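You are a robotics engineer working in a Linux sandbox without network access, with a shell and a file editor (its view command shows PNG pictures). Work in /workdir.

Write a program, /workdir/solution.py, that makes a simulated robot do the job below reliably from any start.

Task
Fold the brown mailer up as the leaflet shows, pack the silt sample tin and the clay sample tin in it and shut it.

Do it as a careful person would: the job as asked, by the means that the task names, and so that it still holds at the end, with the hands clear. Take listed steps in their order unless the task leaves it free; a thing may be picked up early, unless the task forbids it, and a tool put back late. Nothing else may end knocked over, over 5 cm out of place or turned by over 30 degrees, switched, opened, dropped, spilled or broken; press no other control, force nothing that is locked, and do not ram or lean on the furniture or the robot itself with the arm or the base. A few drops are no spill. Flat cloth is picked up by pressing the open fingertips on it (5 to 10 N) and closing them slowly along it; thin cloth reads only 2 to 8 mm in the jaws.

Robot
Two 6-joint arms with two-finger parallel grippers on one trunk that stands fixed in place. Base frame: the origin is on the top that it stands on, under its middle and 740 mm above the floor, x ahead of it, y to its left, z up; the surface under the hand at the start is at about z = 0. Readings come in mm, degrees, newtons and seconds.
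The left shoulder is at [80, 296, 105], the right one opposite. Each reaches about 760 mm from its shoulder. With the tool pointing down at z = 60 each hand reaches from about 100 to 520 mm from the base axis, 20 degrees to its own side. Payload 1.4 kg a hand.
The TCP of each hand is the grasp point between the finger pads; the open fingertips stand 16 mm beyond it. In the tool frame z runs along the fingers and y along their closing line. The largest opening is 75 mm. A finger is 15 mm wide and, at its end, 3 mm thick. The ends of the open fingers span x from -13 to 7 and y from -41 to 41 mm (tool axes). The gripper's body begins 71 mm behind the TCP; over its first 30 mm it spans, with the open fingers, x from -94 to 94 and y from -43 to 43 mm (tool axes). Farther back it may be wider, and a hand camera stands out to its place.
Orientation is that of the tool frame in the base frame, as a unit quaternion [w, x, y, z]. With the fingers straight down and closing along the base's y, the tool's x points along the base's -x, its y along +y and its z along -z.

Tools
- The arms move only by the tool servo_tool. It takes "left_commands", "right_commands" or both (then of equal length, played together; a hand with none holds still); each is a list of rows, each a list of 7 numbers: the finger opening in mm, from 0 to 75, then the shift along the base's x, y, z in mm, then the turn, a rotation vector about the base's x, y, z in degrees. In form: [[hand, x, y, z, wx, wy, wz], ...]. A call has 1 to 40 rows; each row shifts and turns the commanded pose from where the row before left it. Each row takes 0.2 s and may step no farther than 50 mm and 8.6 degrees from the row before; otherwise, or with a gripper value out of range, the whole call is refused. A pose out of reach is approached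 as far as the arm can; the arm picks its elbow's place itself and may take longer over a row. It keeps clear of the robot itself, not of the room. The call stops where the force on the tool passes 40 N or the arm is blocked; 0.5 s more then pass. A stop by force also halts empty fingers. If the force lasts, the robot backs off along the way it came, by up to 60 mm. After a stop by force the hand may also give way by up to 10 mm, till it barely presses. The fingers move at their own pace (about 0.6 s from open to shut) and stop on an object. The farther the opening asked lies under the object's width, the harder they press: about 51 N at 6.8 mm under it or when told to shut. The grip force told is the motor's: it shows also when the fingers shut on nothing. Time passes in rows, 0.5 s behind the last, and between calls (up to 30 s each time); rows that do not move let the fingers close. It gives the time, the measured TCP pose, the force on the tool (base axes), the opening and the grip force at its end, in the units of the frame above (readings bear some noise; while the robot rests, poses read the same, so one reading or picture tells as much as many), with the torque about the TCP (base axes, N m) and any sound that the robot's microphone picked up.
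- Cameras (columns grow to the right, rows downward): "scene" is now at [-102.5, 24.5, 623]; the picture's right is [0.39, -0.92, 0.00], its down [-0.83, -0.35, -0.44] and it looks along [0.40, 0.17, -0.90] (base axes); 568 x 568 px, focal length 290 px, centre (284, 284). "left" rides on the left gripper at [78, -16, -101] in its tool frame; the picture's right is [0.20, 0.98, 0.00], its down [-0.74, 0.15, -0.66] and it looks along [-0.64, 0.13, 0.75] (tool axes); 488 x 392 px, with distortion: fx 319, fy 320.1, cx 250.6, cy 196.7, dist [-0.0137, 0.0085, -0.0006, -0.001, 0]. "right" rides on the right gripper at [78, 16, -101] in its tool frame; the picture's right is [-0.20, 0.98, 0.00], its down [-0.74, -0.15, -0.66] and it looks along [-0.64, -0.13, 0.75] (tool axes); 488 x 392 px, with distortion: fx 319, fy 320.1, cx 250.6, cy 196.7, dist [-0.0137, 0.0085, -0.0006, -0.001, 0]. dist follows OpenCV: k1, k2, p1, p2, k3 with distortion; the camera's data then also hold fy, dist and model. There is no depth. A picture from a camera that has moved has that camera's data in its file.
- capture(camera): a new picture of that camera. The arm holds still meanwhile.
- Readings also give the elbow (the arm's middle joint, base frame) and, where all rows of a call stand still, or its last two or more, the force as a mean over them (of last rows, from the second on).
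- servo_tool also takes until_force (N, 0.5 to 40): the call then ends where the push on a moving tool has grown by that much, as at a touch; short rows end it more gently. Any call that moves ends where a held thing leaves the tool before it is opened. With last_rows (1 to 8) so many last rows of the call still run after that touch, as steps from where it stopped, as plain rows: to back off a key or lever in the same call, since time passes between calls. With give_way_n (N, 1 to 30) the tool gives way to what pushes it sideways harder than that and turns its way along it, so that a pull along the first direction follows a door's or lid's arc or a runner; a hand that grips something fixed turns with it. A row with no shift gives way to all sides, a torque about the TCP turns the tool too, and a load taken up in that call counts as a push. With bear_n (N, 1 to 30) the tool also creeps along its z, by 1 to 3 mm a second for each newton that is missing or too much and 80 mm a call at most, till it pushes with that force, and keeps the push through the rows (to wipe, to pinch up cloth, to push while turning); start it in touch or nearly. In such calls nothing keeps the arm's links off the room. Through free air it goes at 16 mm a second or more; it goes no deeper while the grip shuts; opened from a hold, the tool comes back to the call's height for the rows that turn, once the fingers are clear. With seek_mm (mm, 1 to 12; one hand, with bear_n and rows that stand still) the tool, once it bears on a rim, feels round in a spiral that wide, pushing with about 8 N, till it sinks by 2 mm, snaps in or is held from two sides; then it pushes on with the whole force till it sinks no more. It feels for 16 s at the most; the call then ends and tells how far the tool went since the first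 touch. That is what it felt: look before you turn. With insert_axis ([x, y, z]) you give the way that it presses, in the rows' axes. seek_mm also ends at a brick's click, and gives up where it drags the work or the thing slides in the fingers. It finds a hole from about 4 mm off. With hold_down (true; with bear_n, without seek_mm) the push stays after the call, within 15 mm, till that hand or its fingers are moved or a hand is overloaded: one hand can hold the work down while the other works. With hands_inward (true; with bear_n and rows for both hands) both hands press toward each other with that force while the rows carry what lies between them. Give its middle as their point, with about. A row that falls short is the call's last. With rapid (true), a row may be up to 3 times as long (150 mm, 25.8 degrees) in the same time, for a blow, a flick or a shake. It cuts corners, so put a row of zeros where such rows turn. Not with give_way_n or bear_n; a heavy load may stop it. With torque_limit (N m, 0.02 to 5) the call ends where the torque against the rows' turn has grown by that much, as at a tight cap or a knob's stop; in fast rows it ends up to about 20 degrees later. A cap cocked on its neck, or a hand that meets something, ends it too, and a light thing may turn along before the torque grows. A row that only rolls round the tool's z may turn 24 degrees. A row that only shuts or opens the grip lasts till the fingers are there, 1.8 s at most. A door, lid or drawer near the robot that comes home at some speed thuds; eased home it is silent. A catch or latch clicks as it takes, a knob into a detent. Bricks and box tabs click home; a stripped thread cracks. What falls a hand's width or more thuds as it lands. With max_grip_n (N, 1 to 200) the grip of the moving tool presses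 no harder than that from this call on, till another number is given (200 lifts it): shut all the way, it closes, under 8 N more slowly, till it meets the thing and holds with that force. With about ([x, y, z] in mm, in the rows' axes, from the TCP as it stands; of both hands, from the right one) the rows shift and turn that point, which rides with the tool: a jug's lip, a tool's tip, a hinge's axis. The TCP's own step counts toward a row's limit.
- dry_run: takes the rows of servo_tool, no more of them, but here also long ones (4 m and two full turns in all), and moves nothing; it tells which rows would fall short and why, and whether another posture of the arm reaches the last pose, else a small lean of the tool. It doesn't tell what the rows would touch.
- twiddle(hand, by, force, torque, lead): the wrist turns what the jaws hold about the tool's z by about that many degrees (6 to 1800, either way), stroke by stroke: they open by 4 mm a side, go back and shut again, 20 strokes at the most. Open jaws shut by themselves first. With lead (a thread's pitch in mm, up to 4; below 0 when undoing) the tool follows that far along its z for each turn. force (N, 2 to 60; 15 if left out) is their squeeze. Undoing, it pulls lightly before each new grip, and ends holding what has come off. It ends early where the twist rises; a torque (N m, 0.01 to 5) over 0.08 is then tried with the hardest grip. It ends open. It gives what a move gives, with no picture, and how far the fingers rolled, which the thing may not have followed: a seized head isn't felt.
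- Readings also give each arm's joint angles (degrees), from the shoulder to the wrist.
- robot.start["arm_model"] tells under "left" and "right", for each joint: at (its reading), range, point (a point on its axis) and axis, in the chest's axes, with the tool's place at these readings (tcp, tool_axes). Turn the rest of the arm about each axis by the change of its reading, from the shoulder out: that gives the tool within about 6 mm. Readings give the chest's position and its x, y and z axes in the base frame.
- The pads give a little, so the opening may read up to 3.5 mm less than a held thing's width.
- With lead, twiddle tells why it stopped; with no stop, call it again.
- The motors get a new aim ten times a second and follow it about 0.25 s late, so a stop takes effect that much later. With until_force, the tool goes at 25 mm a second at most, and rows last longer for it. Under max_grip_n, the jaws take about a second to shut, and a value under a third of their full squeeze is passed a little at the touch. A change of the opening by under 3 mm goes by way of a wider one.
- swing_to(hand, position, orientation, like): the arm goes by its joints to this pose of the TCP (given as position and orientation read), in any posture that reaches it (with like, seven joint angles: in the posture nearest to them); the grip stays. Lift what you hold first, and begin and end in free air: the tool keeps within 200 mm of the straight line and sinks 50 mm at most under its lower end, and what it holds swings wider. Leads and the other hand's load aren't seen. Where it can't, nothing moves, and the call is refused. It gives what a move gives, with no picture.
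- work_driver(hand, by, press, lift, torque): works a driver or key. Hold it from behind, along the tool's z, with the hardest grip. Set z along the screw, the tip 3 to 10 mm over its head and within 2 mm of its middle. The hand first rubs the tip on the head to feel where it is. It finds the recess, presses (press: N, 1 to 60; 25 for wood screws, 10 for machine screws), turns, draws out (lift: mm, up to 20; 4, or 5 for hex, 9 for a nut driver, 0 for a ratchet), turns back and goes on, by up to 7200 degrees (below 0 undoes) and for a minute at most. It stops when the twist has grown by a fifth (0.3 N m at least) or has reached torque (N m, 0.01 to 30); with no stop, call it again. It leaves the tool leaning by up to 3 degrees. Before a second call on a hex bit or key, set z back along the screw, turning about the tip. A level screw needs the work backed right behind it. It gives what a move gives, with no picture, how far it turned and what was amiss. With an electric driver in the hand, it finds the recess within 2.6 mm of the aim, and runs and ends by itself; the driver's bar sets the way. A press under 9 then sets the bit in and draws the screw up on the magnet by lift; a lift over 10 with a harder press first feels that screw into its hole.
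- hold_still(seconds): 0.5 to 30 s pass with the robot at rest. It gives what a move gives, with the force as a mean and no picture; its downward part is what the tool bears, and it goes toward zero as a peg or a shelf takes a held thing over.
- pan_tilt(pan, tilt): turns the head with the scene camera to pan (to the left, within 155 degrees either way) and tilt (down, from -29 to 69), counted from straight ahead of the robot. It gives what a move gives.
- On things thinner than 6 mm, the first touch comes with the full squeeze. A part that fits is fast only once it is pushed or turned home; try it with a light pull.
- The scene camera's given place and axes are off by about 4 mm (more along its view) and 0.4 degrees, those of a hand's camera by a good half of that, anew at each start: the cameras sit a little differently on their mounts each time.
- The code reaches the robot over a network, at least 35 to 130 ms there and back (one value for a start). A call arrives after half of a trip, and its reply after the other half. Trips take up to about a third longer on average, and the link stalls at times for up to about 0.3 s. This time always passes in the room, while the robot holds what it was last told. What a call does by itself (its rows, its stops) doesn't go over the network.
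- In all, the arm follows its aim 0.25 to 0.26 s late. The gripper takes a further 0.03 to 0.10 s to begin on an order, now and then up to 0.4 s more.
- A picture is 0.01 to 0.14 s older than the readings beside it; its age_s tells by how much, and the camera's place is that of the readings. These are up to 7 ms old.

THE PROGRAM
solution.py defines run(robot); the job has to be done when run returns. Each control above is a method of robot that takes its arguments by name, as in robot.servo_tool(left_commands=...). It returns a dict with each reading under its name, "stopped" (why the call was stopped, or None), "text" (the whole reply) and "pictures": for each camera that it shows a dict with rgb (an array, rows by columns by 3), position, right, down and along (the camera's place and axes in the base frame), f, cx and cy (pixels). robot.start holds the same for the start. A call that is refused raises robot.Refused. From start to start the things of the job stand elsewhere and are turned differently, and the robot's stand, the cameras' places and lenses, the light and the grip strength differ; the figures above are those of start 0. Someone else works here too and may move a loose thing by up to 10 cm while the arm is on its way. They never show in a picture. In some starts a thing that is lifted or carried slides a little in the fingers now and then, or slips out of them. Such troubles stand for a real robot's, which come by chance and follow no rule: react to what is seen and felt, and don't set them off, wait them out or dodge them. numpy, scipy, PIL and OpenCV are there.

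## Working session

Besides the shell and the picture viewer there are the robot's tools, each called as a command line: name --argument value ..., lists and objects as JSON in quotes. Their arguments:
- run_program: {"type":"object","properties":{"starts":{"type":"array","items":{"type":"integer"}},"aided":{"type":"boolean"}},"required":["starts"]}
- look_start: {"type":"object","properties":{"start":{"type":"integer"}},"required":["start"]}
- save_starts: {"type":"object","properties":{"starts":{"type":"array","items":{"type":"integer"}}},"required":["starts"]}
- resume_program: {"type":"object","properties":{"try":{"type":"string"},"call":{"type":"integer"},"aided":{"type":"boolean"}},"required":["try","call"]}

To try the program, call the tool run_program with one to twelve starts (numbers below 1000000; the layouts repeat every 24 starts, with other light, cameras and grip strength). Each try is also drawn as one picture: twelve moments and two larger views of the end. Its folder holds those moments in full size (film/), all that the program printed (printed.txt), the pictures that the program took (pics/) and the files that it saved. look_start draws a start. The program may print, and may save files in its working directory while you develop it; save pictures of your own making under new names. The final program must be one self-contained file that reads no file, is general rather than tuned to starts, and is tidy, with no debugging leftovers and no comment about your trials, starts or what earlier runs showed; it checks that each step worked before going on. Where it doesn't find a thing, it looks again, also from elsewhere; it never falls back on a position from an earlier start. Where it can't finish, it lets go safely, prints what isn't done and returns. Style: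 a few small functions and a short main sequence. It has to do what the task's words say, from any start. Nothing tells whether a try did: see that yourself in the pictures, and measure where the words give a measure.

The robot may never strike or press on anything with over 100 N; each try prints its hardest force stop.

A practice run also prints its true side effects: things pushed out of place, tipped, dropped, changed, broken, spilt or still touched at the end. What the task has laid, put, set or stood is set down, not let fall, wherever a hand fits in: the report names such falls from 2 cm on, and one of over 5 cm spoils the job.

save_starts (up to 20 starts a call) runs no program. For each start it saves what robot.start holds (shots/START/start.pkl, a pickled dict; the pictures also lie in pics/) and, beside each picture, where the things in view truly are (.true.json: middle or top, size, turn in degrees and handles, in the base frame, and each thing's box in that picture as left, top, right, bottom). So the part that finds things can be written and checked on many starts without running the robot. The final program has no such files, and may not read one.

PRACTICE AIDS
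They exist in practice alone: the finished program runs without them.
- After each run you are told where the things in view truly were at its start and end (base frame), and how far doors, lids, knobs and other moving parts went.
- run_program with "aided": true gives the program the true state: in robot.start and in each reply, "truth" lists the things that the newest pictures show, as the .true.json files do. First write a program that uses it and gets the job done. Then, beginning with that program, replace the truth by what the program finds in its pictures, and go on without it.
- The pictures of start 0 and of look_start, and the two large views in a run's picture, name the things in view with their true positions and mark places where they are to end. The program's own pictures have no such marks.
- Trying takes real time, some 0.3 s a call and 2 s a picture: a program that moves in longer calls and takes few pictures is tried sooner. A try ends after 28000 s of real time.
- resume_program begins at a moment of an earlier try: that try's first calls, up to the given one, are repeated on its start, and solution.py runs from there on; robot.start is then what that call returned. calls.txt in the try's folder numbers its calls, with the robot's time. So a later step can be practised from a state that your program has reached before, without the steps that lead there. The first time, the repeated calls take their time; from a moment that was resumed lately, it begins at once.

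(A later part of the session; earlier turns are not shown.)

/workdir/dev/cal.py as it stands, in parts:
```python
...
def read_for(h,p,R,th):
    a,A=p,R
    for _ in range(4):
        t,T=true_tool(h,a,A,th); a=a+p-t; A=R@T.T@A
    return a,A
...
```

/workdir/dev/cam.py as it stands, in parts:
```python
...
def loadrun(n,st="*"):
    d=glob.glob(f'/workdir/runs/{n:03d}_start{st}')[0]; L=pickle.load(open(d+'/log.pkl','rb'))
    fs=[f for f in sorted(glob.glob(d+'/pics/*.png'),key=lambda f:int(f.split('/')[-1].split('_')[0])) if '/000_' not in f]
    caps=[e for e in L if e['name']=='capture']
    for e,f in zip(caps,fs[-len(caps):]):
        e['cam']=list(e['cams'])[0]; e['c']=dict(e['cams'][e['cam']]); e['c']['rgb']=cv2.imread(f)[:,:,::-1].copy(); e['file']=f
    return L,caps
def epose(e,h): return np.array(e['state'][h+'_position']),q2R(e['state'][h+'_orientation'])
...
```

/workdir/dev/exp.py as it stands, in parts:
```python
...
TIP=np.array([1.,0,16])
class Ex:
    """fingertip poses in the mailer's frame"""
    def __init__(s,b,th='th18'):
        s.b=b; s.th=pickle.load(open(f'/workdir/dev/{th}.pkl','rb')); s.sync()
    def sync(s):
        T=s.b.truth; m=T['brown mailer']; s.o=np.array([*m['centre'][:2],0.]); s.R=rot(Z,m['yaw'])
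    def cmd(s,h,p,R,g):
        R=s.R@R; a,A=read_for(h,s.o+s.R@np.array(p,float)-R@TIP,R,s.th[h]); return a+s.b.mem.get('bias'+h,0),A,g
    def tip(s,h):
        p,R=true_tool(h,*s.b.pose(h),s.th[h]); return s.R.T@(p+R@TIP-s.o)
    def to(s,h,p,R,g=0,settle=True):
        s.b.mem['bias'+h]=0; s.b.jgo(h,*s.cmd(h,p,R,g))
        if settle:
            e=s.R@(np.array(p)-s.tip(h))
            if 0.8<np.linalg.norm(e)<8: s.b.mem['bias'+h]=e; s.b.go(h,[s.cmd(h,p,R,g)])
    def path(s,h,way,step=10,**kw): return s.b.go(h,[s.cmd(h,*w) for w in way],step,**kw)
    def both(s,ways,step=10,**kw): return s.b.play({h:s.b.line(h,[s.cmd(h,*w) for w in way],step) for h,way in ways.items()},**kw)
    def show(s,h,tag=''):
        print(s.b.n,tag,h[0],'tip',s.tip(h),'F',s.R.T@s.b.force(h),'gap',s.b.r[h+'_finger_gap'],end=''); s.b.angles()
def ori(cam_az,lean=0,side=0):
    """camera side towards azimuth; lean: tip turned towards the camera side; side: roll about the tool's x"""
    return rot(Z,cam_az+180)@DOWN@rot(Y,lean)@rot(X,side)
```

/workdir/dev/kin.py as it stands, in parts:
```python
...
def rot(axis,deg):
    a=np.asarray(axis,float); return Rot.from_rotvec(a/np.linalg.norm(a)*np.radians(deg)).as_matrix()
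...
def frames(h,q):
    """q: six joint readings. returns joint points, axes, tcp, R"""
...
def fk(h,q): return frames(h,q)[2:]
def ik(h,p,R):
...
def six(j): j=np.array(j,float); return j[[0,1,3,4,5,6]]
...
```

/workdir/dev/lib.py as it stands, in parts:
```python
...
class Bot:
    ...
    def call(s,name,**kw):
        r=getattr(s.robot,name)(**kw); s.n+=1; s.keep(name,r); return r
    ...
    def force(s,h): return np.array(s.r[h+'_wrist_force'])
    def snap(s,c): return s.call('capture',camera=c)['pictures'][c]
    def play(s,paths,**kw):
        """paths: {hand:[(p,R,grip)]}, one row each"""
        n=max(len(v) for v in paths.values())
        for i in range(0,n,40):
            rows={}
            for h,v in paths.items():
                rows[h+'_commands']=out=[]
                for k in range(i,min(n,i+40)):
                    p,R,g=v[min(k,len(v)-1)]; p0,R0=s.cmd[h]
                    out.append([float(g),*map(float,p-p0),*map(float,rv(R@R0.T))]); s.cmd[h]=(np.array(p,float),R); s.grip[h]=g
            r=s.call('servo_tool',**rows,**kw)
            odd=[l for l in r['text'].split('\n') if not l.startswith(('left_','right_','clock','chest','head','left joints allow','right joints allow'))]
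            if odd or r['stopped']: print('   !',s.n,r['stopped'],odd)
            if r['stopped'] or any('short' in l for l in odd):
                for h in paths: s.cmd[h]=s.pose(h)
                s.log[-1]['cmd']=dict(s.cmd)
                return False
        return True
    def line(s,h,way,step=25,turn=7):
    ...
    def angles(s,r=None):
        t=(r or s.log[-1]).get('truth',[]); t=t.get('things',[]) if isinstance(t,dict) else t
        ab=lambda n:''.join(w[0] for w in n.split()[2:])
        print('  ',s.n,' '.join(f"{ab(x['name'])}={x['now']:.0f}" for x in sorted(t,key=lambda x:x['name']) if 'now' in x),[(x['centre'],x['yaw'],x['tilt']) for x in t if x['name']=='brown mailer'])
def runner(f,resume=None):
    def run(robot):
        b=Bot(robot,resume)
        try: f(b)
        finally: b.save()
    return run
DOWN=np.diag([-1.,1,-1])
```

run_program --starts '[18]' --aided true

```text
start 18: the program ran to its end; ended at 16 s after 18 calls; force stops 0; side effects: none; picture: runs/006_start18/film.png
truly, at the start (base frame, mm): brown mailer middle [149.0, 2.0, 2.0], turned -61.0 degrees; silt sample tin middle [273.0, 283.0, 12.0], turned -64.0 degrees; brown mailer inside top [152.0, 4.0, 3.0], turned -61.0 degrees; clay sample tin middle [274.0, -199.0, 12.0], turned -17.0 degrees; brown mailer tuck flap middle [357.0, 117.0, 2.0], turned to -0.0 degrees (shut 90.0, open 0.0); brown mailer left lid wing middle [244.0, 165.0, 2.0], turned to 0.0 degrees (shut 90.0, open 0.0); brown mailer right inner wall middle [234.0, -153.0, 2.0], turned to 0.0 degrees (shut 90.0, open 0.0); brown mailer lid middle [290.0, 80.0, 2.0], turned to -0.0 degrees (shut 90.0, open 0.0); brown mailer right wall top middle [220.0, -126.0, 2.0], turned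 to 0.0 degrees (shut 90.0, open 0.0); mailer leaflet middle [522.0, 22.0, 133.0], turned -93.0 degrees; brown mailer right back ear middle [271.0, -54.0, 2.0], turned to 0.0 degrees (shut 90.0, open 0.0); brown mailer right outer wall middle [205.0, -99.0, 2.0], turned to -0.0 degrees (shut 90.0, open 0.0); brown mailer left back ear middle [167.0, 136.0, 2.0], turned to 0.0 degrees (shut 90.0, open 0.0); brown mailer right lid wing middle [338.0, -5.0, 2.0], turned to 0.0 degrees (shut 90.0, open 0.0); brown mailer back wall middle [220.0, 42.0, 2.0], turned to -0.0 degrees (shut 90.0, open 0.0); brown mailer right front ear middle [131.0, -131.0, 2.0], turned to -0.0 degrees (shut 90.0, open 0.0)
truly, at the end (base frame, mm): brown mailer middle [154.0, 2.0, 2.0], turned -61.0 degrees; silt sample tin middle [273.0, 283.0, 12.0], turned -64.0 degrees; brown mailer inside top [157.0, 4.0, 3.0], turned -61.0 degrees; clay sample tin middle [274.0, -199.0, 12.0], turned -17.0 degrees; brown mailer back wall middle [226.0, 41.0, 2.0], turned to 0.1 degrees (shut 90.0, open 0.0); brown mailer front wall middle [83.0, -37.0, 2.0], turned to 0.0 degrees (shut 90.0, open 0.0); brown mailer right outer wall middle [209.0, -100.0, 2.0], turned to 0.0 degrees (shut 90.0, open 0.0); brown mailer left outer wall middle [98.0, 104.0, 2.0], turned to 0.1 degrees (shut 90.0, open 0.0); brown mailer right back ear middle [276.0, -55.0, 2.0], turned to 0.0 degrees (shut 90.0, open 0.0); brown mailer right front ear middle [135.0, -131.0, 2.0], turned to 0.0 degrees (shut 90.0, open 0.0); brown mailer left back ear middle [172.0, 136.0, 2.0], turned to 0.0 degrees (shut 90.0, open 0.0); brown mailer left front ear middle [32.0, 59.0, 2.0], turned to 0.0 degrees (shut 90.0, open 0.0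); brown mailer right wall top middle [224.0, -127.0, 2.0], turned to -0.0 degrees (shut 90.0, open 0.0); brown mailer left wall top middle [84.0, 131.0, 2.0], turned to -0.0 degrees (shut 90.0, open 0.0); brown mailer lid middle [296.0, 80.0, 2.0], turned to -0.0 degrees (shut 90.0, open 0.0); brown mailer right inner wall middle [239.0, -153.0, 2.0], turned to -0.0 degrees (shut 90.0, open 0.0)
truly, parts that move: brown mailer tuck flap turns from 90 (shut) to 0 (open) degrees: -0 at the start, -0 to -0 on the way, -0 at the end; brown mailer left lid wing turns from 90 (shut) to 0 (open) degrees: 0 at the start, 0 to 0 on the way, 0 at the end; brown mailer right inner wall turns from 90 (shut) to 0 (open) degrees: 0 at the start, 0 to 0 on the way, -0 at the end; brown mailer lid turns from 90 (shut) to 0 (open) degrees: -0 at the start, -0 to -0 on the way, -0 at the end; brown mailer right wall top turns from 90 (shut) to 0 (open) degrees: 0 at the start, 0 to 0 on the way, -0 at the end; brown mailer right back ear turns from 90 (shut) to 0 (open) degrees: 0 at the start, 0 to 0 on the way, 0 at the end; brown mailer right outer wall turns from 90 (shut) to 0 (open) degrees: -0 at the start, -0 to -0 on the way, 0 at the end; brown mailer left back ear turns from 90 (shut) to 0 (open) degrees: 0 at the start, 0 to 0 on the way, 0 at the end
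5  l tip [-0.6 -0.7 14.4] F [-1.4 -0.1  0.1] gap 75.0   5 bw=-0 fw=0 lbe=0 lfe=-0 liw=0 low=-0 lwt=0 l=-0 rbe=0 rfe=-0 row=-0 rwt=0 [([149.0, 2.0, 2.0], -61.0, 0)]
7 8 l tip [-0.2 -0.4  8.7] F [-0.2 -0.9  1.8] gap 75.0   7 bw=-0 fw=0 lbe=0 lfe=-0 liw=0 low=-0 lwt=0 l=-0 rbe=0 rfe=-0 row=-0 rwt=0 [([149.0, 2.0, 2.0], -61.0, 0)]
8 6 l tip [-1.5 -0.5  6.8] F [ 0.1 -0.3  0.9] gap 75.0   8 bw=-0 fw=0 lbe=0 lfe=-0 liw=0 low=-0 lwt=0 l=-0 rbe=0 rfe=-0 row=-0 rwt=0 [([149.0, 2.0, 2.0], -61.0, 0)]
9 4 l tip [-0.3 -0.3  4.9] F [-0.1 -0.5  1. ] gap 75.0   9 bw=-0 fw=0 lbe=0 lfe=-0 liw=0 low=-0 lwt=0 l=-0 rbe=0 rfe=-0 row=-0 rwt=0 [([149.0, 2.0, 2.0], -61.0, 0)]
10 2 l tip [-0.   0.1  3.1] F [-0.7 -0.3  0.6] gap 75.0   10 bw=-0 fw=0 lbe=0 lfe=-0 liw=0 low=-0 lwt=0 l=-0 rbe=0 rfe=-0 row=-0 rwt=0 [([149.0, 2.0, 2.0], -61.0, 0)]
11 0 l tip [ 0.1 -0.1  1.1] F [-0.7 -0.3  0.7] gap 75.0   11 bw=-0 fw=0 lbe=0 lfe=-0 liw=0 low=-0 lwt=0 l=-0 rbe=0 rfe=-0 row=-0 rwt=0 [([149.0, 2.0, 2.0], -61.0, 0)]
12 -2 l tip [0.1 0.2 0.6] F [ 0.2 -0.6  5.1] gap 74.9   12 bw=0 fw=0 lbe=0 lfe=0 liw=0 low=0 lwt=0 l=-0 rbe=0 rfe=-0 row=0 rwt=0 [([149.0, 2.0, 2.0], -61.0, 0)]
13 -4 l tip [-0.2 -0.2  0.6] F [ 3.8 -0.6 10.4] gap 74.9   13 bw=0 fw=0 lbe=0 lfe=0 liw=-0 low=0 lwt=-0 l=-0 rbe=0 rfe=-0 row=0 rwt=0 [([149.0, 2.0, 2.0], -61.0, 0)]
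14 -6 l tip [-0.3 -0.   0.2] F [ 4.2 -0.4 14.8] gap 74.8   14 bw=0 fw=0 lbe=0 lfe=0 liw=-0 low=0 lwt=-0 l=-0 rbe=0 rfe=-0 row=0 rwt=-0 [([149.0, 2.0, 2.0], -61.0, 0)]
15  l tip [-12.4   0.2   1.3] F [-2.9 -3.1  8. ] gap 74.8   15 bw=0 fw=0 lbe=0 lfe=0 liw=-0 low=0 lwt=-0 l=-0 rbe=0 rfe=0 row=0 rwt=-0 [([152.0, 3.0, 2.0], -61.0, 0)]
   16 bw=0 fw=0 lbe=0 lfe=0 liw=-0 low=0 lwt=-0 l=-0 rbe=0 rfe=0 row=0 rwt=-0 [([152.0, 3.0, 2.0], -61.0, 0)]
17  l tip [ 6.   9.5 29.4] F [ 0.5  0.2 -2. ] gap 75.0   17 bw=0 fw=0 lbe=0 lfe=0 low=0 lwt=-0 l=-0 rbe=0 rfe=0 riw=-0 row=0 rwt=-0 [([154.0, 2.0, 2.0], -61.0, 0)]
   18 bw=0 fw=0 lbe=0 lfe=0 low=0 lwt=-0 l=-0 rbe=0 rfe=0 riw=-0 row=0 rwt=-0 [([154.0, 2.0, 2.0], -61.0, 0)]
```

```bash
cd /workdir; cat > /tmp/t.py <<'E'
import sys; sys.path.insert(0,'/workdir/dev')
from cal import *
L,C=loadrun(6)
for e in L[9:18]:
    h='left'; q=six(e['state'][h+'_joint angles']); qc=ik(h,*e['cmd'][h])[0]
    print(e['n'],q,qc-q,e['state']['left_wrist_force'],e['state']['left_ft_torque'])
E
python3 /tmp/t.py; python3 dev/mont.py -c 3
```

```text
9 [ 64.8  19.2 105.1  59.   90.4  47.6] [-0.2  0.3 -0.2 -0.1  0.2 -0. ] [-0.5, -0.2, 1.0] [0.03, 0.04, 0.0]
10 [ 64.7  19.4 105.3  58.6  90.4  47.6] [-0.1  0.3 -0.1 -0.1  0.2 -0. ] [-0.6, 0.5, 0.6] [0.03, 0.06, 0.0]
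11 [ 64.8  19.6 105.5  58.2  90.4  47.6] [-0.2  0.3 -0.1 -0.1  0.2 -0. ] [-0.6, 0.5, 0.7] [0.02, 0.02, -0.02]
12 [ 64.7  19.7 105.6  58.1  90.4  47.6] [-0.1  0.3  0.1 -0.5  0.2 -0. ] [-0.4, -0.5, 5.1] [0.12, -0.07, -0.01]
13 [ 64.8  19.7 105.6  58.1  90.4  47.7] [-0.2  0.5  0.4 -0.9  0.2 -0.1] [1.3, -3.6, 10.4] [0.32, -0.12, -0.07]
14 [ 64.8  19.6 105.8  57.9  90.4  47.6] [-0.2  0.8  0.4 -1.1  0.2 -0. ] [1.7, -3.9, 14.8] [0.5, -0.23, -0.06]
15 [ 66.2  23.1 101.6  62.3  87.5  22.1] [-0.2  0.6 -0.3 -4.1  3.1 -2.1] [-4.1, 1.1, 8.0] [0.16, -0.14, 0.15]
16 [ 66.2  23.1 101.6  62.3  87.5  22.1] [-0.2  0.6 -0.3 -4.1  3.1 -2.1] [-4.1, 1.1, 8.0] [0.16, -0.14, 0.15]
17 [66.  21.4 96.2 65.8 90.4 20.4] [-0.1 -0.2  0.   0.   0.2 -0.5] [0.4, -0.4, -2.0] [-0.06, 0.04, 0.02]
/workdir/runs/006_start18 3
```

View /workdir/runs/006_start18/film.png

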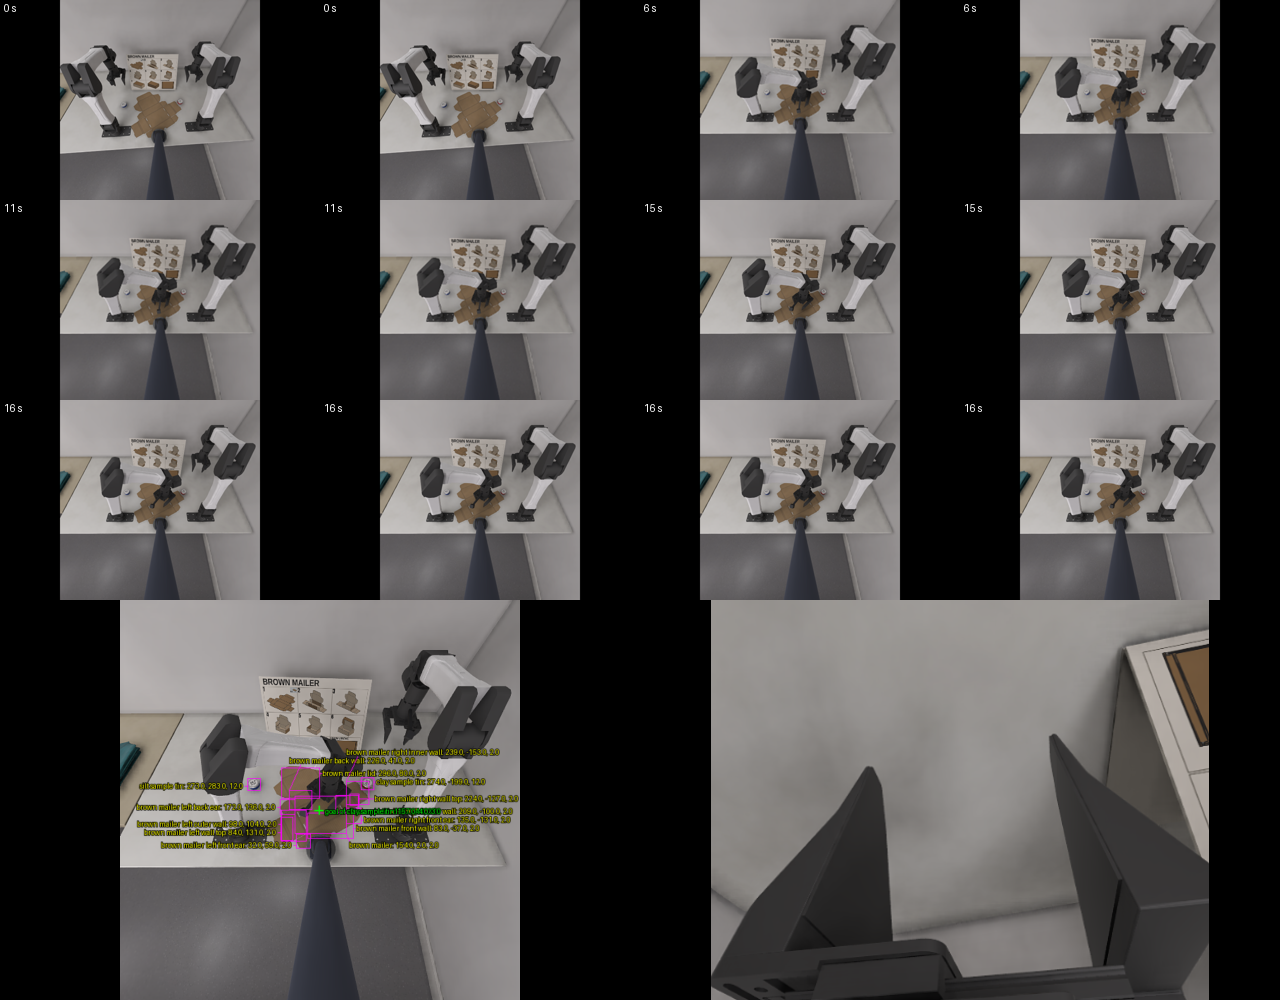

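```bash
cd /workdir; cat >> dev/exp.py <<'E'
def touch(x,h,p,R,g=0,F=4,z0=9):
    """lower in 1.5 mm steps until the force has grown by F"""
    p=np.array(p,float); p[2]=z0; x.to(h,p+[0,0,6],R,g); x.path(h,[(p,R,g)]); f0=x.b.force(h)[2]
    for k in range(14):
        p[2]-=1.5; x.path(h,[(p,R,g)]); f=x.b.force(h)[2]-f0
        if f>F-1.5: break
    x.show(h,'touch'); return p
E
cat > solution.py <<'E'
import sys; sys.path.insert(0,'/workdir/dev')
from exp import *
def main(b):
    b.call('pan_tilt',pan=0,tilt=64)
    x=Ex(b); P={}; O={'left':ori(200),'right':ori(-20)}
    for h in H: x.to(h,[-110*SIDE[h],0,60],O[h],0)
    for h in H: P[h]=touch(x,h,[-110*SIDE[h],0,0],O[h],z0=6)
    Rg=x.R.T@rot(Z,-90); og=x.R.T@(np.array([155,0,0])-x.o); G={h:og+Rg@P[h] for h in H}; C=dict(G)
    for k in range(4):
        x.both({h:[(C[h],O[h],0)] for h in H},step=4)
        for h in H: x.show(h); e=G[h]-x.tip(h); e[2]=0; print(e); C[h]=C[h]+e*.8
    x.both({h:[(G[h],O[h],0),(G[h]+[0,0,4],O[h],0),(G[h]+[0,0,40],O[h],0)] for h in H}); b.snap('scene'); b.angles(); x.sync()
    h='left'; x.to(h,[-20,0,50],ori(180),0); touch(x,h,[-20,0,0],ori(180),F=10,z0=6)
    h='right'; R=ori(0,-30); x.to(h,[212,0,40],R); p=touch(x,h,[212,0,0],R,F=2,z0=5); b.snap(h); b.snap('scene')
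run=runner(main)
E
```

```text
(no output)
```

run_program --starts '[18]' --aided true

```text
start 18: the program ran to its end; ended at 60 s after 71 calls; force stops 0; side effects: clay tin is still touched; picture: runs/007_start18/film.png
truly, at the start (base frame, mm): brown mailer middle [149.0, 2.0, 2.0], turned -61.0 degrees; silt sample tin middle [273.0, 283.0, 12.0], turned -64.0 degrees; brown mailer inside top [152.0, 4.0, 3.0], turned -61.0 degrees; clay sample tin middle [274.0, -199.0, 12.0], turned -17.0 degrees; brown mailer tuck flap middle [357.0, 117.0, 2.0], turned to -0.0 degrees (shut 90.0, open 0.0); brown mailer left lid wing middle [244.0, 165.0, 2.0], turned to 0.0 degrees (shut 90.0, open 0.0); brown mailer right inner wall middle [234.0, -153.0, 2.0], turned to 0.0 degrees (shut 90.0, open 0.0); brown mailer lid middle [290.0, 80.0, 2.0], turned to -0.0 degrees (shut 90.0, open 0.0); brown mailer right wall top middle [220.0, -126.0, 2.0], turned to 0.0 degrees (shut 90.0, open 0.0); mailer leaflet middle [522.0, 22.0, 133.0], turned -93.0 degrees; brown mailer right back ear middle [271.0, -54.0, 2.0], turned to 0.0 degrees (shut 90.0, open 0.0); brown mailer right outer wall middle [205.0, -99.0, 2.0], turned to -0.0 degrees (shut 90.0, open 0.0); brown mailer left back ear middle [167.0, 136.0, 2.0], turned to 0.0 degrees (shut 90.0, open 0.0); brown mailer right lid wing middle [338.0, -5.0, 2.0], turned to 0.0 degrees (shut 90.0, open 0.0); brown mailer back wall middle [220.0, 42.0, 2.0], turned to -0.0 degrees (shut 90.0, open 0.0); brown mailer right front ear middle [131.0, -131.0, 2.0], turned to -0.0 degrees (shut 90.0, open 0.0)
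truly, at the end (base frame, mm): brown mailer middle [149.0, 2.0, 2.0], turned -61.0 degrees; silt sample tin middle [273.0, 283.0, 12.0], turned -64.0 degrees; brown mailer inside top [152.0, 4.0, 3.0], turned -61.0 degrees; clay sample tin middle [277.0, -199.0, 12.0], turned -17.0 degrees; brown mailer right inner wall middle [234.0, -153.0, 2.0], turned to 0.0 degrees (shut 90.0, open 0.0); brown mailer left outer wall middle [93.0, 104.0, 2.0], turned to -0.0 degrees (shut 90.0, open 0.0); brown mailer left wall top middle [78.0, 131.0, 2.0], turned to 0.0 degrees (shut 90.0, open 0.0); brown mailer right wall top middle [220.0, -126.0, 2.0], turned to 0.0 degrees (shut 90.0, open 0.0); brown mailer left inner wall middle [64.0, 158.0, 2.0], turned to 0.0 degrees (shut 90.0, open 0.0); brown mailer left front ear middle [26.0, 59.0, 2.0], turned to -0.0 degrees (shut 90.0, open 0.0); brown mailer left back ear middle [167.0, 136.0, 2.0], turned to 0.0 degrees (shut 90.0, open 0.0); brown mailer right outer wall middle [205.0, -99.0, 2.0], turned to -0.0 degrees (shut 90.0, open 0.0); brown mailer right front ear middle [131.0, -131.0, 2.0], turned to -0.0 degrees (shut 90.0, open 0.0); brown mailer right back ear middle [271.0, -54.0, 2.0], turned to 0.0 degrees (shut 90.0, open 0.0); brown mailer front wall middle [78.0, -37.0, 2.0], turned to 0.0 degrees (shut 90.0, open 0.0); brown mailer back wall middle [220.0, 42.0, 2.0], turned to -0.0 degrees (shut 90.0, open 0.0)
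truly, parts that move: brown mailer tuck flap turns from 90 (shut) to 0 (open) degrees: -0 at the start, -0 to -0 on the way, -0 at the end; brown mailer left lid wing turns from 90 (shut) to 0 (open) degrees: 0 at the start, 0 to 0 on the way, 0 at the end; brown mailer right inner wall turns from 90 (shut) to 0 (open) degrees: 0 at the start, 0 to 0 on the way, 0 at the end; brown mailer lid turns from 90 (shut) to 0 (open) degrees: -0 at the start, -0 to -0 on the way, -0 at the end; brown mailer right wall top turns from 90 (shut) to 0 (open) degrees: 0 at the start, 0 to 0 on the way, 0 at the end; brown mailer right back ear turns from 90 (shut) to 0 (open) degrees: 0 at the start, 0 to 0 on the way, 0 at the end; brown mailer right outer wall turns from 90 (shut) to 0 (open) degrees: -0 at the start, -0 to -0 on the way, -0 at the end; brown mailer left back ear turns from 90 (shut) to 0 (open) degrees: 0 at the start, 0 to 0 on the way, 0 at the end
her arm; short by 9.0 mm and 2.0 degrees)', 'stops so far: 5']
   ! 50 None ['left hand out of reach, approached as far as the arm can: row 1 (row 1: the arm would meet the other arm; short by 9.0 mm and 2.0 degrees)', 'stops so far: 5']
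   ! 51 None ['left hand out of reach, approached as far as the arm can: row 1 (row 1: the arm would meet the other arm; short by 9.0 mm and 2.0 degrees)', 'stops so far: 5']
   ! 52 None ['left hand out of reach, approached as far as the arm can: row 1 (row 1: the arm would meet the other arm; short by 7.0 mm and 1.0 degrees)', 'stops so far: 5']
   ! 53 None ['left hand out of reach, approached as far as the arm can: row 1 (row 1: the arm would meet the other arm; short by 10.0 mm and 2.0 degrees)', 'stops so far: 5']
   ! 54 None ['left hand out of reach, approached as far as the arm can: row 1 (row 1: the arm would meet the other arm; short by 9.0 mm and 2.0 degrees)', 'stops so far: 5']
   ! 55 None ['left hand out of reach, approached as far as the arm can: row 1 (row 1: the arm would meet the other arm; short by 10.0 mm and 2.0 degrees)', 'stops so far: 5']
   ! 56 None ['left hand out of reach, approached as far as the arm can: row 1 (row 1: the arm would meet the other arm; short by 10.0 mm and 2.0 degrees)', 'stops so far: 5']
   ! 57 None ['left hand out of reach, approached as far as the arm can: row 1 (row 1: the arm would meet the other arm; short by 10.0 mm and 2.0 degrees)', 'stops so far: 5']
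   ! 58 None ['left hand out of reach, approached as far as the arm can: row 1 (row 1: the arm would meet the other arm; short by 10.0 mm and 2.0 degrees)', 'stops so far: 5']
   ! 59 None ['left hand out of reach, approached as far as the arm can: row 1 (row 1: the arm would meet the other arm; short by 10.0 mm and 2.0 degrees)', 'stops so far: 5']
59 touch l tip [-107.5   -0.3   29.6] F [-0.4  0.  -0.5] gap 0.0   59 bw=-0 fw=0 lbe=0 lfe=-0 liw=0 low=-0 lwt=0 rfe=-0 riw=0 rlw=0 row=-0 rwt=0 [([149.0, 2.0, 2.0], -61.0, 0)]
   ! 60 None ['stops so far: 5']
   ! 61 None ['stops so far: 5']
   ! 62 None ['stops so far: 5']
   ! 63 None ['stops so far: 5']
   ! 64 None ['stops so far: 5']
   ! 65 None ['stops so far: 5']
   ! 66 None ['stops so far: 5']
   ! 67 None ['stops so far: 5']
   ! 68 None ['stops so far: 5']
   ! 69 None ['stops so far: 5']
69 touch r tip [202.1  -8.2   2.5] F [ 0.2  0.1 16.5] gap 0.0   69 bw=-0 fw=0 lbe=0 lfe=-0 liw=0 llw=0 low=-0 lwt=0 rfe=-0 riw=0 row=-0 rwt=0 [([149.0, 2.0, 2.0], -61.0, 0)]
```

```bash
cd /workdir; head -24 runs/007_start18/printed.txt | cut -c1-260; python3 dev/mont.py -c 3
```

```text
   ! 4 None ['right hand out of reach, approached as far as the arm can: row 14 (row 14: the arm would meet the other arm; short by 9.0 mm and 4.0 degrees)']
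   ! 5 None ['left hand out of reach, approached as far as the arm can: row 2 (row 2: the arm would meet the other arm; short by 19.0 mm and 0.0 degrees)']
   ! 6 None ['left hand out of reach, approached as far as the arm can: row 1 (row 1: the arm would meet the other arm; short by 8.0 mm and 0.0 degrees)']
   ! 7 None ['left hand out of reach, approached as far as the arm can: row 1 (row 1: the arm would meet the other arm; short by 9.0 mm and 0.0 degrees)']
   ! 8 None ['left hand out of reach, approached as far as the arm can: row 1 (row 1: the arm would meet the other arm; short by 9.0 mm and 0.0 degrees)']
   ! 9 None ['left hand out of reach, approached as far as the arm can: row 1 (row 1: the arm would meet the other arm; short by 11.0 mm and 0.0 degrees)']
   ! 10 None ['left hand out of reach, approached as far as the arm can: row 1 (row 1: the arm would meet the other arm; short by 8.0 mm and 0.0 degrees)']
   ! 11 None ['left hand out of reach, approached as far as the arm can: row 1 (row 1: the arm would meet the other arm; short by 8.0 mm and 0.0 degrees)']
   ! 12 None ['left hand out of reach, approached as far as the arm can: row 1 (row 1: the arm would meet the other arm; short by 8.0 mm and 0.0 degrees)']
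   ! 13 None ['left hand out of reach, approached as far as the arm can: row 1 (row 1: the arm would meet the other arm; short by 9.0 mm and 0.0 degrees)']
   ! 14 None ['left hand out of reach, approached as far as the arm can: row 1 (row 1: the arm would meet the other arm; short by 10.0 mm and 0.0 degrees)']
   ! 15 None ['left hand out of reach, approached as far as the arm can: row 1 (row 1: the arm would meet the other arm; short by 10.0 mm and 0.0 degrees)']
   ! 16 None ['left hand out of reach, approached as far as the arm can: row 1 (row 1: the arm would meet the other arm; short by 10.0 mm and 0.0 degrees)']
   ! 17 None ['left hand out of reach, approached as far as the arm can: row 1 (row 1: the arm would meet the other arm; short by 8.0 mm and 0.0 degrees)']
   ! 18 None ['left hand out of reach, approached as far as the arm can: row 1 (row 1: the arm would meet the other arm; short by 9.0 mm and 0.0 degrees)']
   ! 19 None ['left hand out of reach, approached as far as the arm can: row 1 (row 1: the arm would meet the other arm; short by 8.0 mm and 0.0 degrees)']
   ! 20 None ['left hand out of reach, approached as far as the arm can: row 1 (row 1: the arm would meet the other arm; short by 10.0 mm and 0.0 degrees)']
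20 touch l tip [-110.2   -0.1   30.4] F [-0.   0.8  0.9] gap 0.0   20 bw=-0 fw=0 lbe=0 lfe=-0 liw=0 low=-0 lwt=0 rbe=0 rfe=-0 riw=0 row=-0 rwt=0 [([149.0, 2.0, 2.0], -61.0, 0)]
   ! 21 None ['right hand out of reach, approached as far as the arm can: row 1 (row 1: the arm would meet the other arm; short by 4.0 mm and 0.0 degrees)']
   ! 22 None ['right hand out of reach, approached as far as the arm can: row 1 (row 1: the arm would meet the other arm; short by 8.0 mm and 1.0 degrees)']
   ! 23 None ['right hand out of reach, approached as far as the arm can: row 1 (row 1: the arm would meet the other arm; short by 9.0 mm and 1.0 degrees)']
   ! 24 None ['right hand out of reach, approached as far as the arm can: row 1 (row 1: the arm would meet the other arm; short by 9.0 mm and 1.0 degrees)']
   ! 25 None ['right hand out of reach, approached as far as the arm can: row 1 (row 1: the arm would meet the other arm; short by 10.0 mm and 1.0 degrees)']
   ! 26 None ['right hand out of reach, approached as far as the arm can: row 1 (row 1: the arm would meet the other arm; short by 8.0 mm and 0.0 degrees)']
/workdir/runs/007_start18 3
```

View /tmp/m.png

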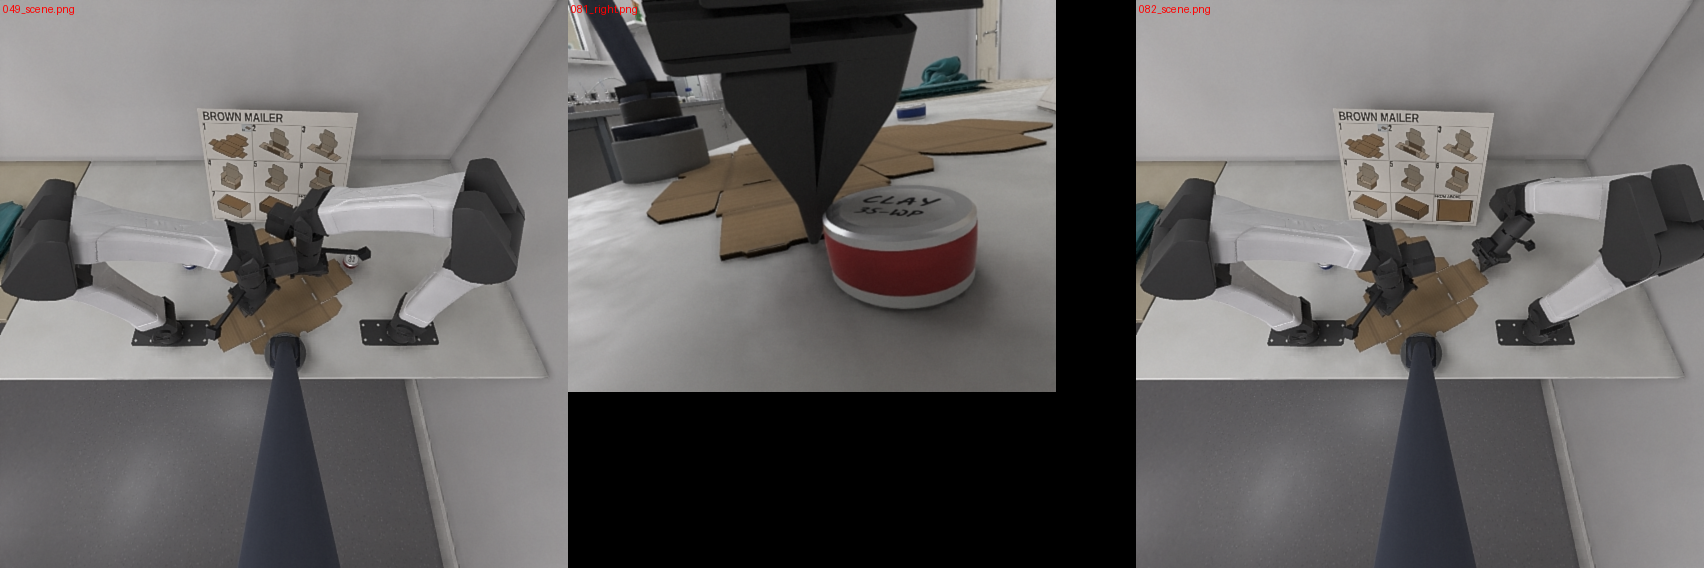

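```bash
cd /workdir; cat > /tmp/t.py <<'E'
import sys; sys.path.insert(0,'/workdir/dev')
from cal import *
np.set_printoptions(precision=2)
L,C=loadrun(6)
for e in L[9:18]:
    h='left'; q=six(e['state'][h+'_joint angles']); qc=ik(h,*e['cmd'][h])[0]; P,A,p,R=frames(h,q)
    F=np.array(e['state']['left_wrist_force']);T=np.array(e['state']['left_ft_torque'])
    tau=-np.array([A[j]@(np.cross(p-P[j],F)/1000+T) for j in range(6)])
    print(e['n'],qc-q,tau,tau/np.radians(qc-q))
E
python3 /tmp/t.py
python3 - <<'E'
s=open('/workdir/dev/lib.py').read()
s=s.replace("'right joints allow'))","'right joints allow','stops so far'))")
s=s.replace("                return False\n","                if not kw.get('until_force'): raise RuntimeError('blocked')\n                return False\n")
open('/workdir/dev/lib.py','w').write(s)
s=open('/workdir/dev/exp.py').read()
s=s.replace("""    def cmd(s,h,p,R,g):
        R=s.R@R; a,A=read_for(h,s.o+s.R@np.array(p,float)-R@TIP,R,s.th[h]); return a+s.b.mem.get('bias'+h,0),A,g""","""    def cmd(s,h,p,R,g=0,F=None):
        R=s.R@R; a,A=read_for(h,s.o+s.R@np.array(p,float)-R@TIP,R,s.th[h]); a=a+s.b.mem.get('bias'+h,0)
        q,m=ik(h,a,A)
        if m<0: raise RuntimeError(f'unreachable {h} {p} {q}')
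        if F is not None:
            P,Ax,_,_=frames(h,q); t=a+A@TIP; a,A=fk(h,q+np.degrees((np.cross(t-P,s.R@np.array(F,float))*Ax).sum(1)/1000/KP))
        return a,A,g""").replace("class Ex","KP=np.array([80,80,80,10,10,10.])\nclass Ex")
s+='''
def aim(az,lean,roll):
    """wrist towards azimuth az, leaning from the vertical; roll 0: camera under, 90: camera at azimuth az+90"""
    return rot(Z,az)@rot(Y,lean)@rot(Z,roll+180)@DOWN
'''
open('/workdir/dev/exp.py','w').write(s)
E
cat > /tmp/t.py <<'E'
import sys; sys.path.insert(0,'/workdir/dev')
from exp import *
R=aim(0,30,90); print(R)
Rm=rot(Z,-90)
for lean in (20,35,50,65):
  for roll in (-90,0,90):
    R=Rm@aim(0,lean,roll); print(lean,roll,[ik('right',np.array([155,y,3])-R@TIP,R)[1].round() for y in (-210,-150,-100,0,100)])
E
python3 /tmp/t.py
```

```text
9 [-0.21  0.33 -0.19 -0.08  0.22 -0.04] [-0.16  0.23  0.14 -0.1   0.14 -0.01] [ 44.84  40.54 -40.74  67.43  36.97  18.3 ]
10 [-0.1   0.29 -0.13 -0.11  0.22 -0.03] [-0.12  0.06 -0.17 -0.25  0.11  0.02] [ 68.67  11.64  77.51 128.54  29.12 -34.09]
11 [-0.19  0.25 -0.06 -0.14  0.22 -0.02] [-0.14  0.11 -0.13 -0.23  0.08  0.04] [ 41.57  25.23 119.    92.77  21.54 -88.47]
12 [-0.09  0.32  0.1  -0.47  0.22 -0.02] [-0.17  1.37  0.99 -0.24  0.14 -0.01] [112.26 244.55 560.34  28.9   36.29  39.7 ]
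13 [-0.18  0.49  0.36 -0.9   0.22 -0.11] [-0.06  2.98  3.    0.21  0.15 -0.06] [ 17.8  347.95 479.34 -13.53  37.21  28.78]
14 [-0.18  0.76  0.41 -1.12  0.22 -0.  ] [ 0.04  4.13  3.88  0.01  0.07 -0.07] [-12.1  309.73 536.71  -0.67  17.77 925.09]
15 [-0.21  0.61 -0.26 -4.07  3.14 -2.14] [-0.87  1.85  0.38 -1.27  0.56 -0.26] [237.68 173.66 -84.84  17.82  10.17   7.1 ]
16 [-0.21  0.61 -0.26 -4.07  3.14 -2.14] [-0.87  1.85  0.38 -1.27  0.56 -0.26] [237.68 173.66 -84.84  17.82  10.17   7.1 ]
17 [-0.11 -0.17  0.03  0.02  0.24 -0.54] [ 0.09 -0.51 -0.18  0.28  0.   -0.02] [ -44.69  172.87 -337.33  774.78    0.06    1.98]
[[ 0.   0.9 -0.5]
 [ 1.  -0.   0. ]
 [-0.  -0.5 -0.9]]
20 -90 [np.float64(23.0), np.float64(25.0), np.float64(30.0), np.float64(45.0), np.float64(49.0)]
20 0 [np.float64(21.0), np.float64(26.0), np.float64(32.0), np.float64(51.0), np.float64(51.0)]
20 90 [np.float64(-31.0), np.float64(-0.0), np.float64(9.0), np.float64(17.0), np.float64(20.0)]
35 -90 [np.float64(21.0), np.float64(18.0), np.float64(19.0), np.float64(30.0), np.float64(49.0)]
35 0 [np.float64(17.0), np.float64(17.0), np.float64(21.0), np.float64(35.0), np.float64(56.0)]
35 90 [np.float64(-42.0), np.float64(-14.0), np.float64(5.0), np.float64(16.0), np.float64(20.0)]
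50 -90 [np.float64(21.0), np.float64(14.0), np.float64(10.0), np.float64(17.0), np.float64(35.0)]
50 0 [np.float64(9.0), np.float64(10.0), np.float64(9.0), np.float64(20.0), np.float64(39.0)]
50 90 [np.float64(-5.0), np.float64(-44.0), np.float64(-3.0), np.float64(6.0), np.float64(21.0)]
65 -90 [np.float64(25.0), np.float64(14.0), np.float64(3.0), np.float64(7.0), np.float64(24.0)]
65 0 [np.float64(-27.0), np.float64(6.0), np.float64(-2.0), np.float64(6.0), np.float64(25.0)]
65 90 [np.float64(11.0), np.float64(-26.0), np.float64(-13.0), np.float64(-6.0), np.float64(16.0)]
```

```bash
cd /workdir; cat > solution.py <<'E'
import sys; sys.path.insert(0,'/workdir/dev')
from exp import *
def main(b):
    b.call('pan_tilt',pan=0,tilt=64)
    x=Ex(b); x.o=np.zeros(3); x.R=np.eye(3); h='left'
    for R,p in ((ori(130),[330,200,0]),(aim(170,35,90),[380,240,0])):
        x.to(h,np.add(p,[0,0,50]),R); p=touch(x,h,p,R,z0=4,F=3); z=R[:,2]
        for d in ([0,0,2],[0,0,4],[0,0,6],[8,0,6],[16,0,6],[0,0,6],[-8,0,6],[-16,0,6],[0,0,6],[0,8,6],[0,16,6],[0,0,6],[0,-8,6],[0,-16,6],[0,0,6],[0,0,3],[0,0,0]):
            x.path(h,[(p+R@d,R,0)]*4); x.show(h,d)
        x.path(h,[(p+[0,0,50],R,0)])
run=runner(main)
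E
cat > /tmp/t.py <<'E'
import sys; sys.path.insert(0,'/workdir/dev')
from cal import *
np.set_printoptions(precision=2)
L,C=loadrun(8); E=[];T_=[]
for e in L[3:]:
    h='left'; q=six(e['state'][h+'_joint angles']); qc=ik(h,*e['cmd'][h])[0]; P,A,p,R=frames(h,q)
    if 'left_mean force' not in e: continue
    F=np.array(e['left_mean force']);T=np.array(e['state']['left_ft_torque']); q=ik(h,*epose(e,h))[0]
    tau=-np.array([A[j]@(np.cross(p-P[j],F)/1000+T) for j in range(6)])
    E.append(qc-q);T_.append(tau)
    if len(E)%2: print(e['n'],qc-q,tau)
E=np.radians(E);T_=np.array(T_)
for j in range(6): print(j,np.polyfit(E[:,j],T_[:,j],1),np.corrcoef(E[:,j],T_[:,j])[0,1])
print(np.linalg.lstsq(np.c_[E,np.ones(len(E))],T_)[0].T)
E
```

```text
(no output)
```

run_program --starts '[18]'

```text
start 18: the program crashed; ended at 1 s after 1 calls; force stops 0; side effects: none; picture: runs/008_start18/film.png
truly, at the start (base frame, mm): brown mailer middle [149.0, 2.0, 2.0], turned -61.0 degrees; silt sample tin middle [273.0, 283.0, 12.0], turned -64.0 degrees; brown mailer inside top [152.0, 4.0, 3.0], turned -61.0 degrees; clay sample tin middle [274.0, -199.0, 12.0], turned -17.0 degrees; brown mailer tuck flap middle [357.0, 117.0, 2.0], turned to -0.0 degrees (shut 90.0, open 0.0); brown mailer left lid wing middle [244.0, 165.0, 2.0], turned to 0.0 degrees (shut 90.0, open 0.0); brown mailer right inner wall middle [234.0, -153.0, 2.0], turned to 0.0 degrees (shut 90.0, open 0.0); brown mailer lid middle [290.0, 80.0, 2.0], turned to -0.0 degrees (shut 90.0, open 0.0); brown mailer right wall top middle [220.0, -126.0, 2.0], turned to 0.0 degrees (shut 90.0, open 0.0); mailer leaflet middle [522.0, 22.0, 133.0], turned -93.0 degrees; brown mailer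 right back ear middle [271.0, -54.0, 2.0], turned to 0.0 degrees (shut 90.0, open 0.0); brown mailer right outer wall middle [205.0, -99.0, 2.0], turned to -0.0 degrees (shut 90.0, open 0.0); brown mailer left back ear middle [167.0, 136.0, 2.0], turned to 0.0 degrees (shut 90.0, open 0.0); brown mailer right lid wing middle [338.0, -5.0, 2.0], turned to 0.0 degrees (shut 90.0, open 0.0); brown mailer back wall middle [220.0, 42.0, 2.0], turned to -0.0 degrees (shut 90.0, open 0.0); brown mailer right front ear middle [131.0, -131.0, 2.0], turned to -0.0 degrees (shut 90.0, open 0.0)
truly, at the end (base frame, mm): brown mailer middle [149.0, 2.0, 2.0], turned -61.0 degrees; silt sample tin middle [273.0, 283.0, 12.0], turned -64.0 degrees; brown mailer inside top [152.0, 4.0, 3.0], turned -61.0 degrees; clay sample tin middle [274.0, -199.0, 12.0], turned -17.0 degrees; brown mailer tuck flap middle [357.0, 117.0, 2.0], turned to -0.0 degrees (shut 90.0, open 0.0); brown mailer left lid wing middle [244.0, 165.0, 2.0], turned to 0.0 degrees (shut 90.0, open 0.0); brown mailer right inner wall middle [234.0, -153.0, 2.0], turned to 0.0 degrees (shut 90.0, open 0.0); brown mailer lid middle [290.0, 80.0, 2.0], turned to -0.0 degrees (shut 90.0, open 0.0); brown mailer right wall top middle [220.0, -126.0, 2.0], turned to 0.0 degrees (shut 90.0, open 0.0); mailer leaflet middle [522.0, 22.0, 133.0], turned -93.0 degrees; brown mailer right back ear middle [271.0, -54.0, 2.0], turned to 0.0 degrees (shut 90.0, open 0.0); brown mailer right outer wall middle [205.0, -99.0, 2.0], turned to -0.0 degrees (shut 90.0, open 0.0); brown mailer left back ear middle [167.0, 136.0, 2.0], turned to 0.0 degrees (shut 90.0, open 0.0); brown mailer right lid wing middle [338.0, -5.0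, 2.0], turned to 0.0 degrees (shut 90.0, open 0.0); brown mailer back wall middle [220.0, 42.0, 2.0], turned to -0.0 degrees (shut 90.0, open 0.0); brown mailer right front ear middle [131.0, -131.0, 2.0], turned to -0.0 degrees (shut 90.0, open 0.0)
truly, parts that move: brown mailer tuck flap turns from 90 (shut) to 0 (open) degrees: -0 at the start, -0 to -0 on the way, -0 at the end; brown mailer left lid wing turns from 90 (shut) to 0 (open) degrees: 0 at the start, 0 to 0 on the way, 0 at the end; brown mailer right inner wall turns from 90 (shut) to 0 (open) degrees: 0 at the start, 0 to 0 on the way, 0 at the end; brown mailer lid turns from 90 (shut) to 0 (open) degrees: -0 at the start, -0 to -0 on the way, -0 at the end; brown mailer right wall top turns from 90 (shut) to 0 (open) degrees: 0 at the start, 0 to 0 on the way, 0 at the end; brown mailer right back ear turns from 90 (shut) to 0 (open) degrees: 0 at the start, 0 to 0 on the way, 0 at the end; brown mailer right outer wall turns from 90 (shut) to 0 (open) degrees: -0 at the start, -0 to -0 on the way, -0 at the end; brown mailer left back ear turns from 90 (shut) to 0 (open) degrees: 0 at the start, 0 to 0 on the way, 0 at the end
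Traceback (most recent call last):
  File "/workdir/dev/lib.py", line 84, in run
    try: f(b)
         ~^^^
  File "solution.py", line 5, in main
    x=Ex(b); x.o=np.zeros(3); x.R=np.eye(3); h='left'
  File "/workdir/dev/exp.py", line 7, in __init__
    s.b=b; s.th=pickle.load(open(f'/workdir/dev/{th}.pkl','rb')); s.sync()
                                                                  ~~~~~~^^
  File "/workdir/dev/exp.py", line 9, in sync
    T=s.b.truth; m=T['brown mailer']; s.o=np.array([*m['centre'][:2],0.]); s.R=rot(Z,m['yaw'])
                   ~^^^^^^^^^^^^^^^^
KeyError: 'brown mailer'
```

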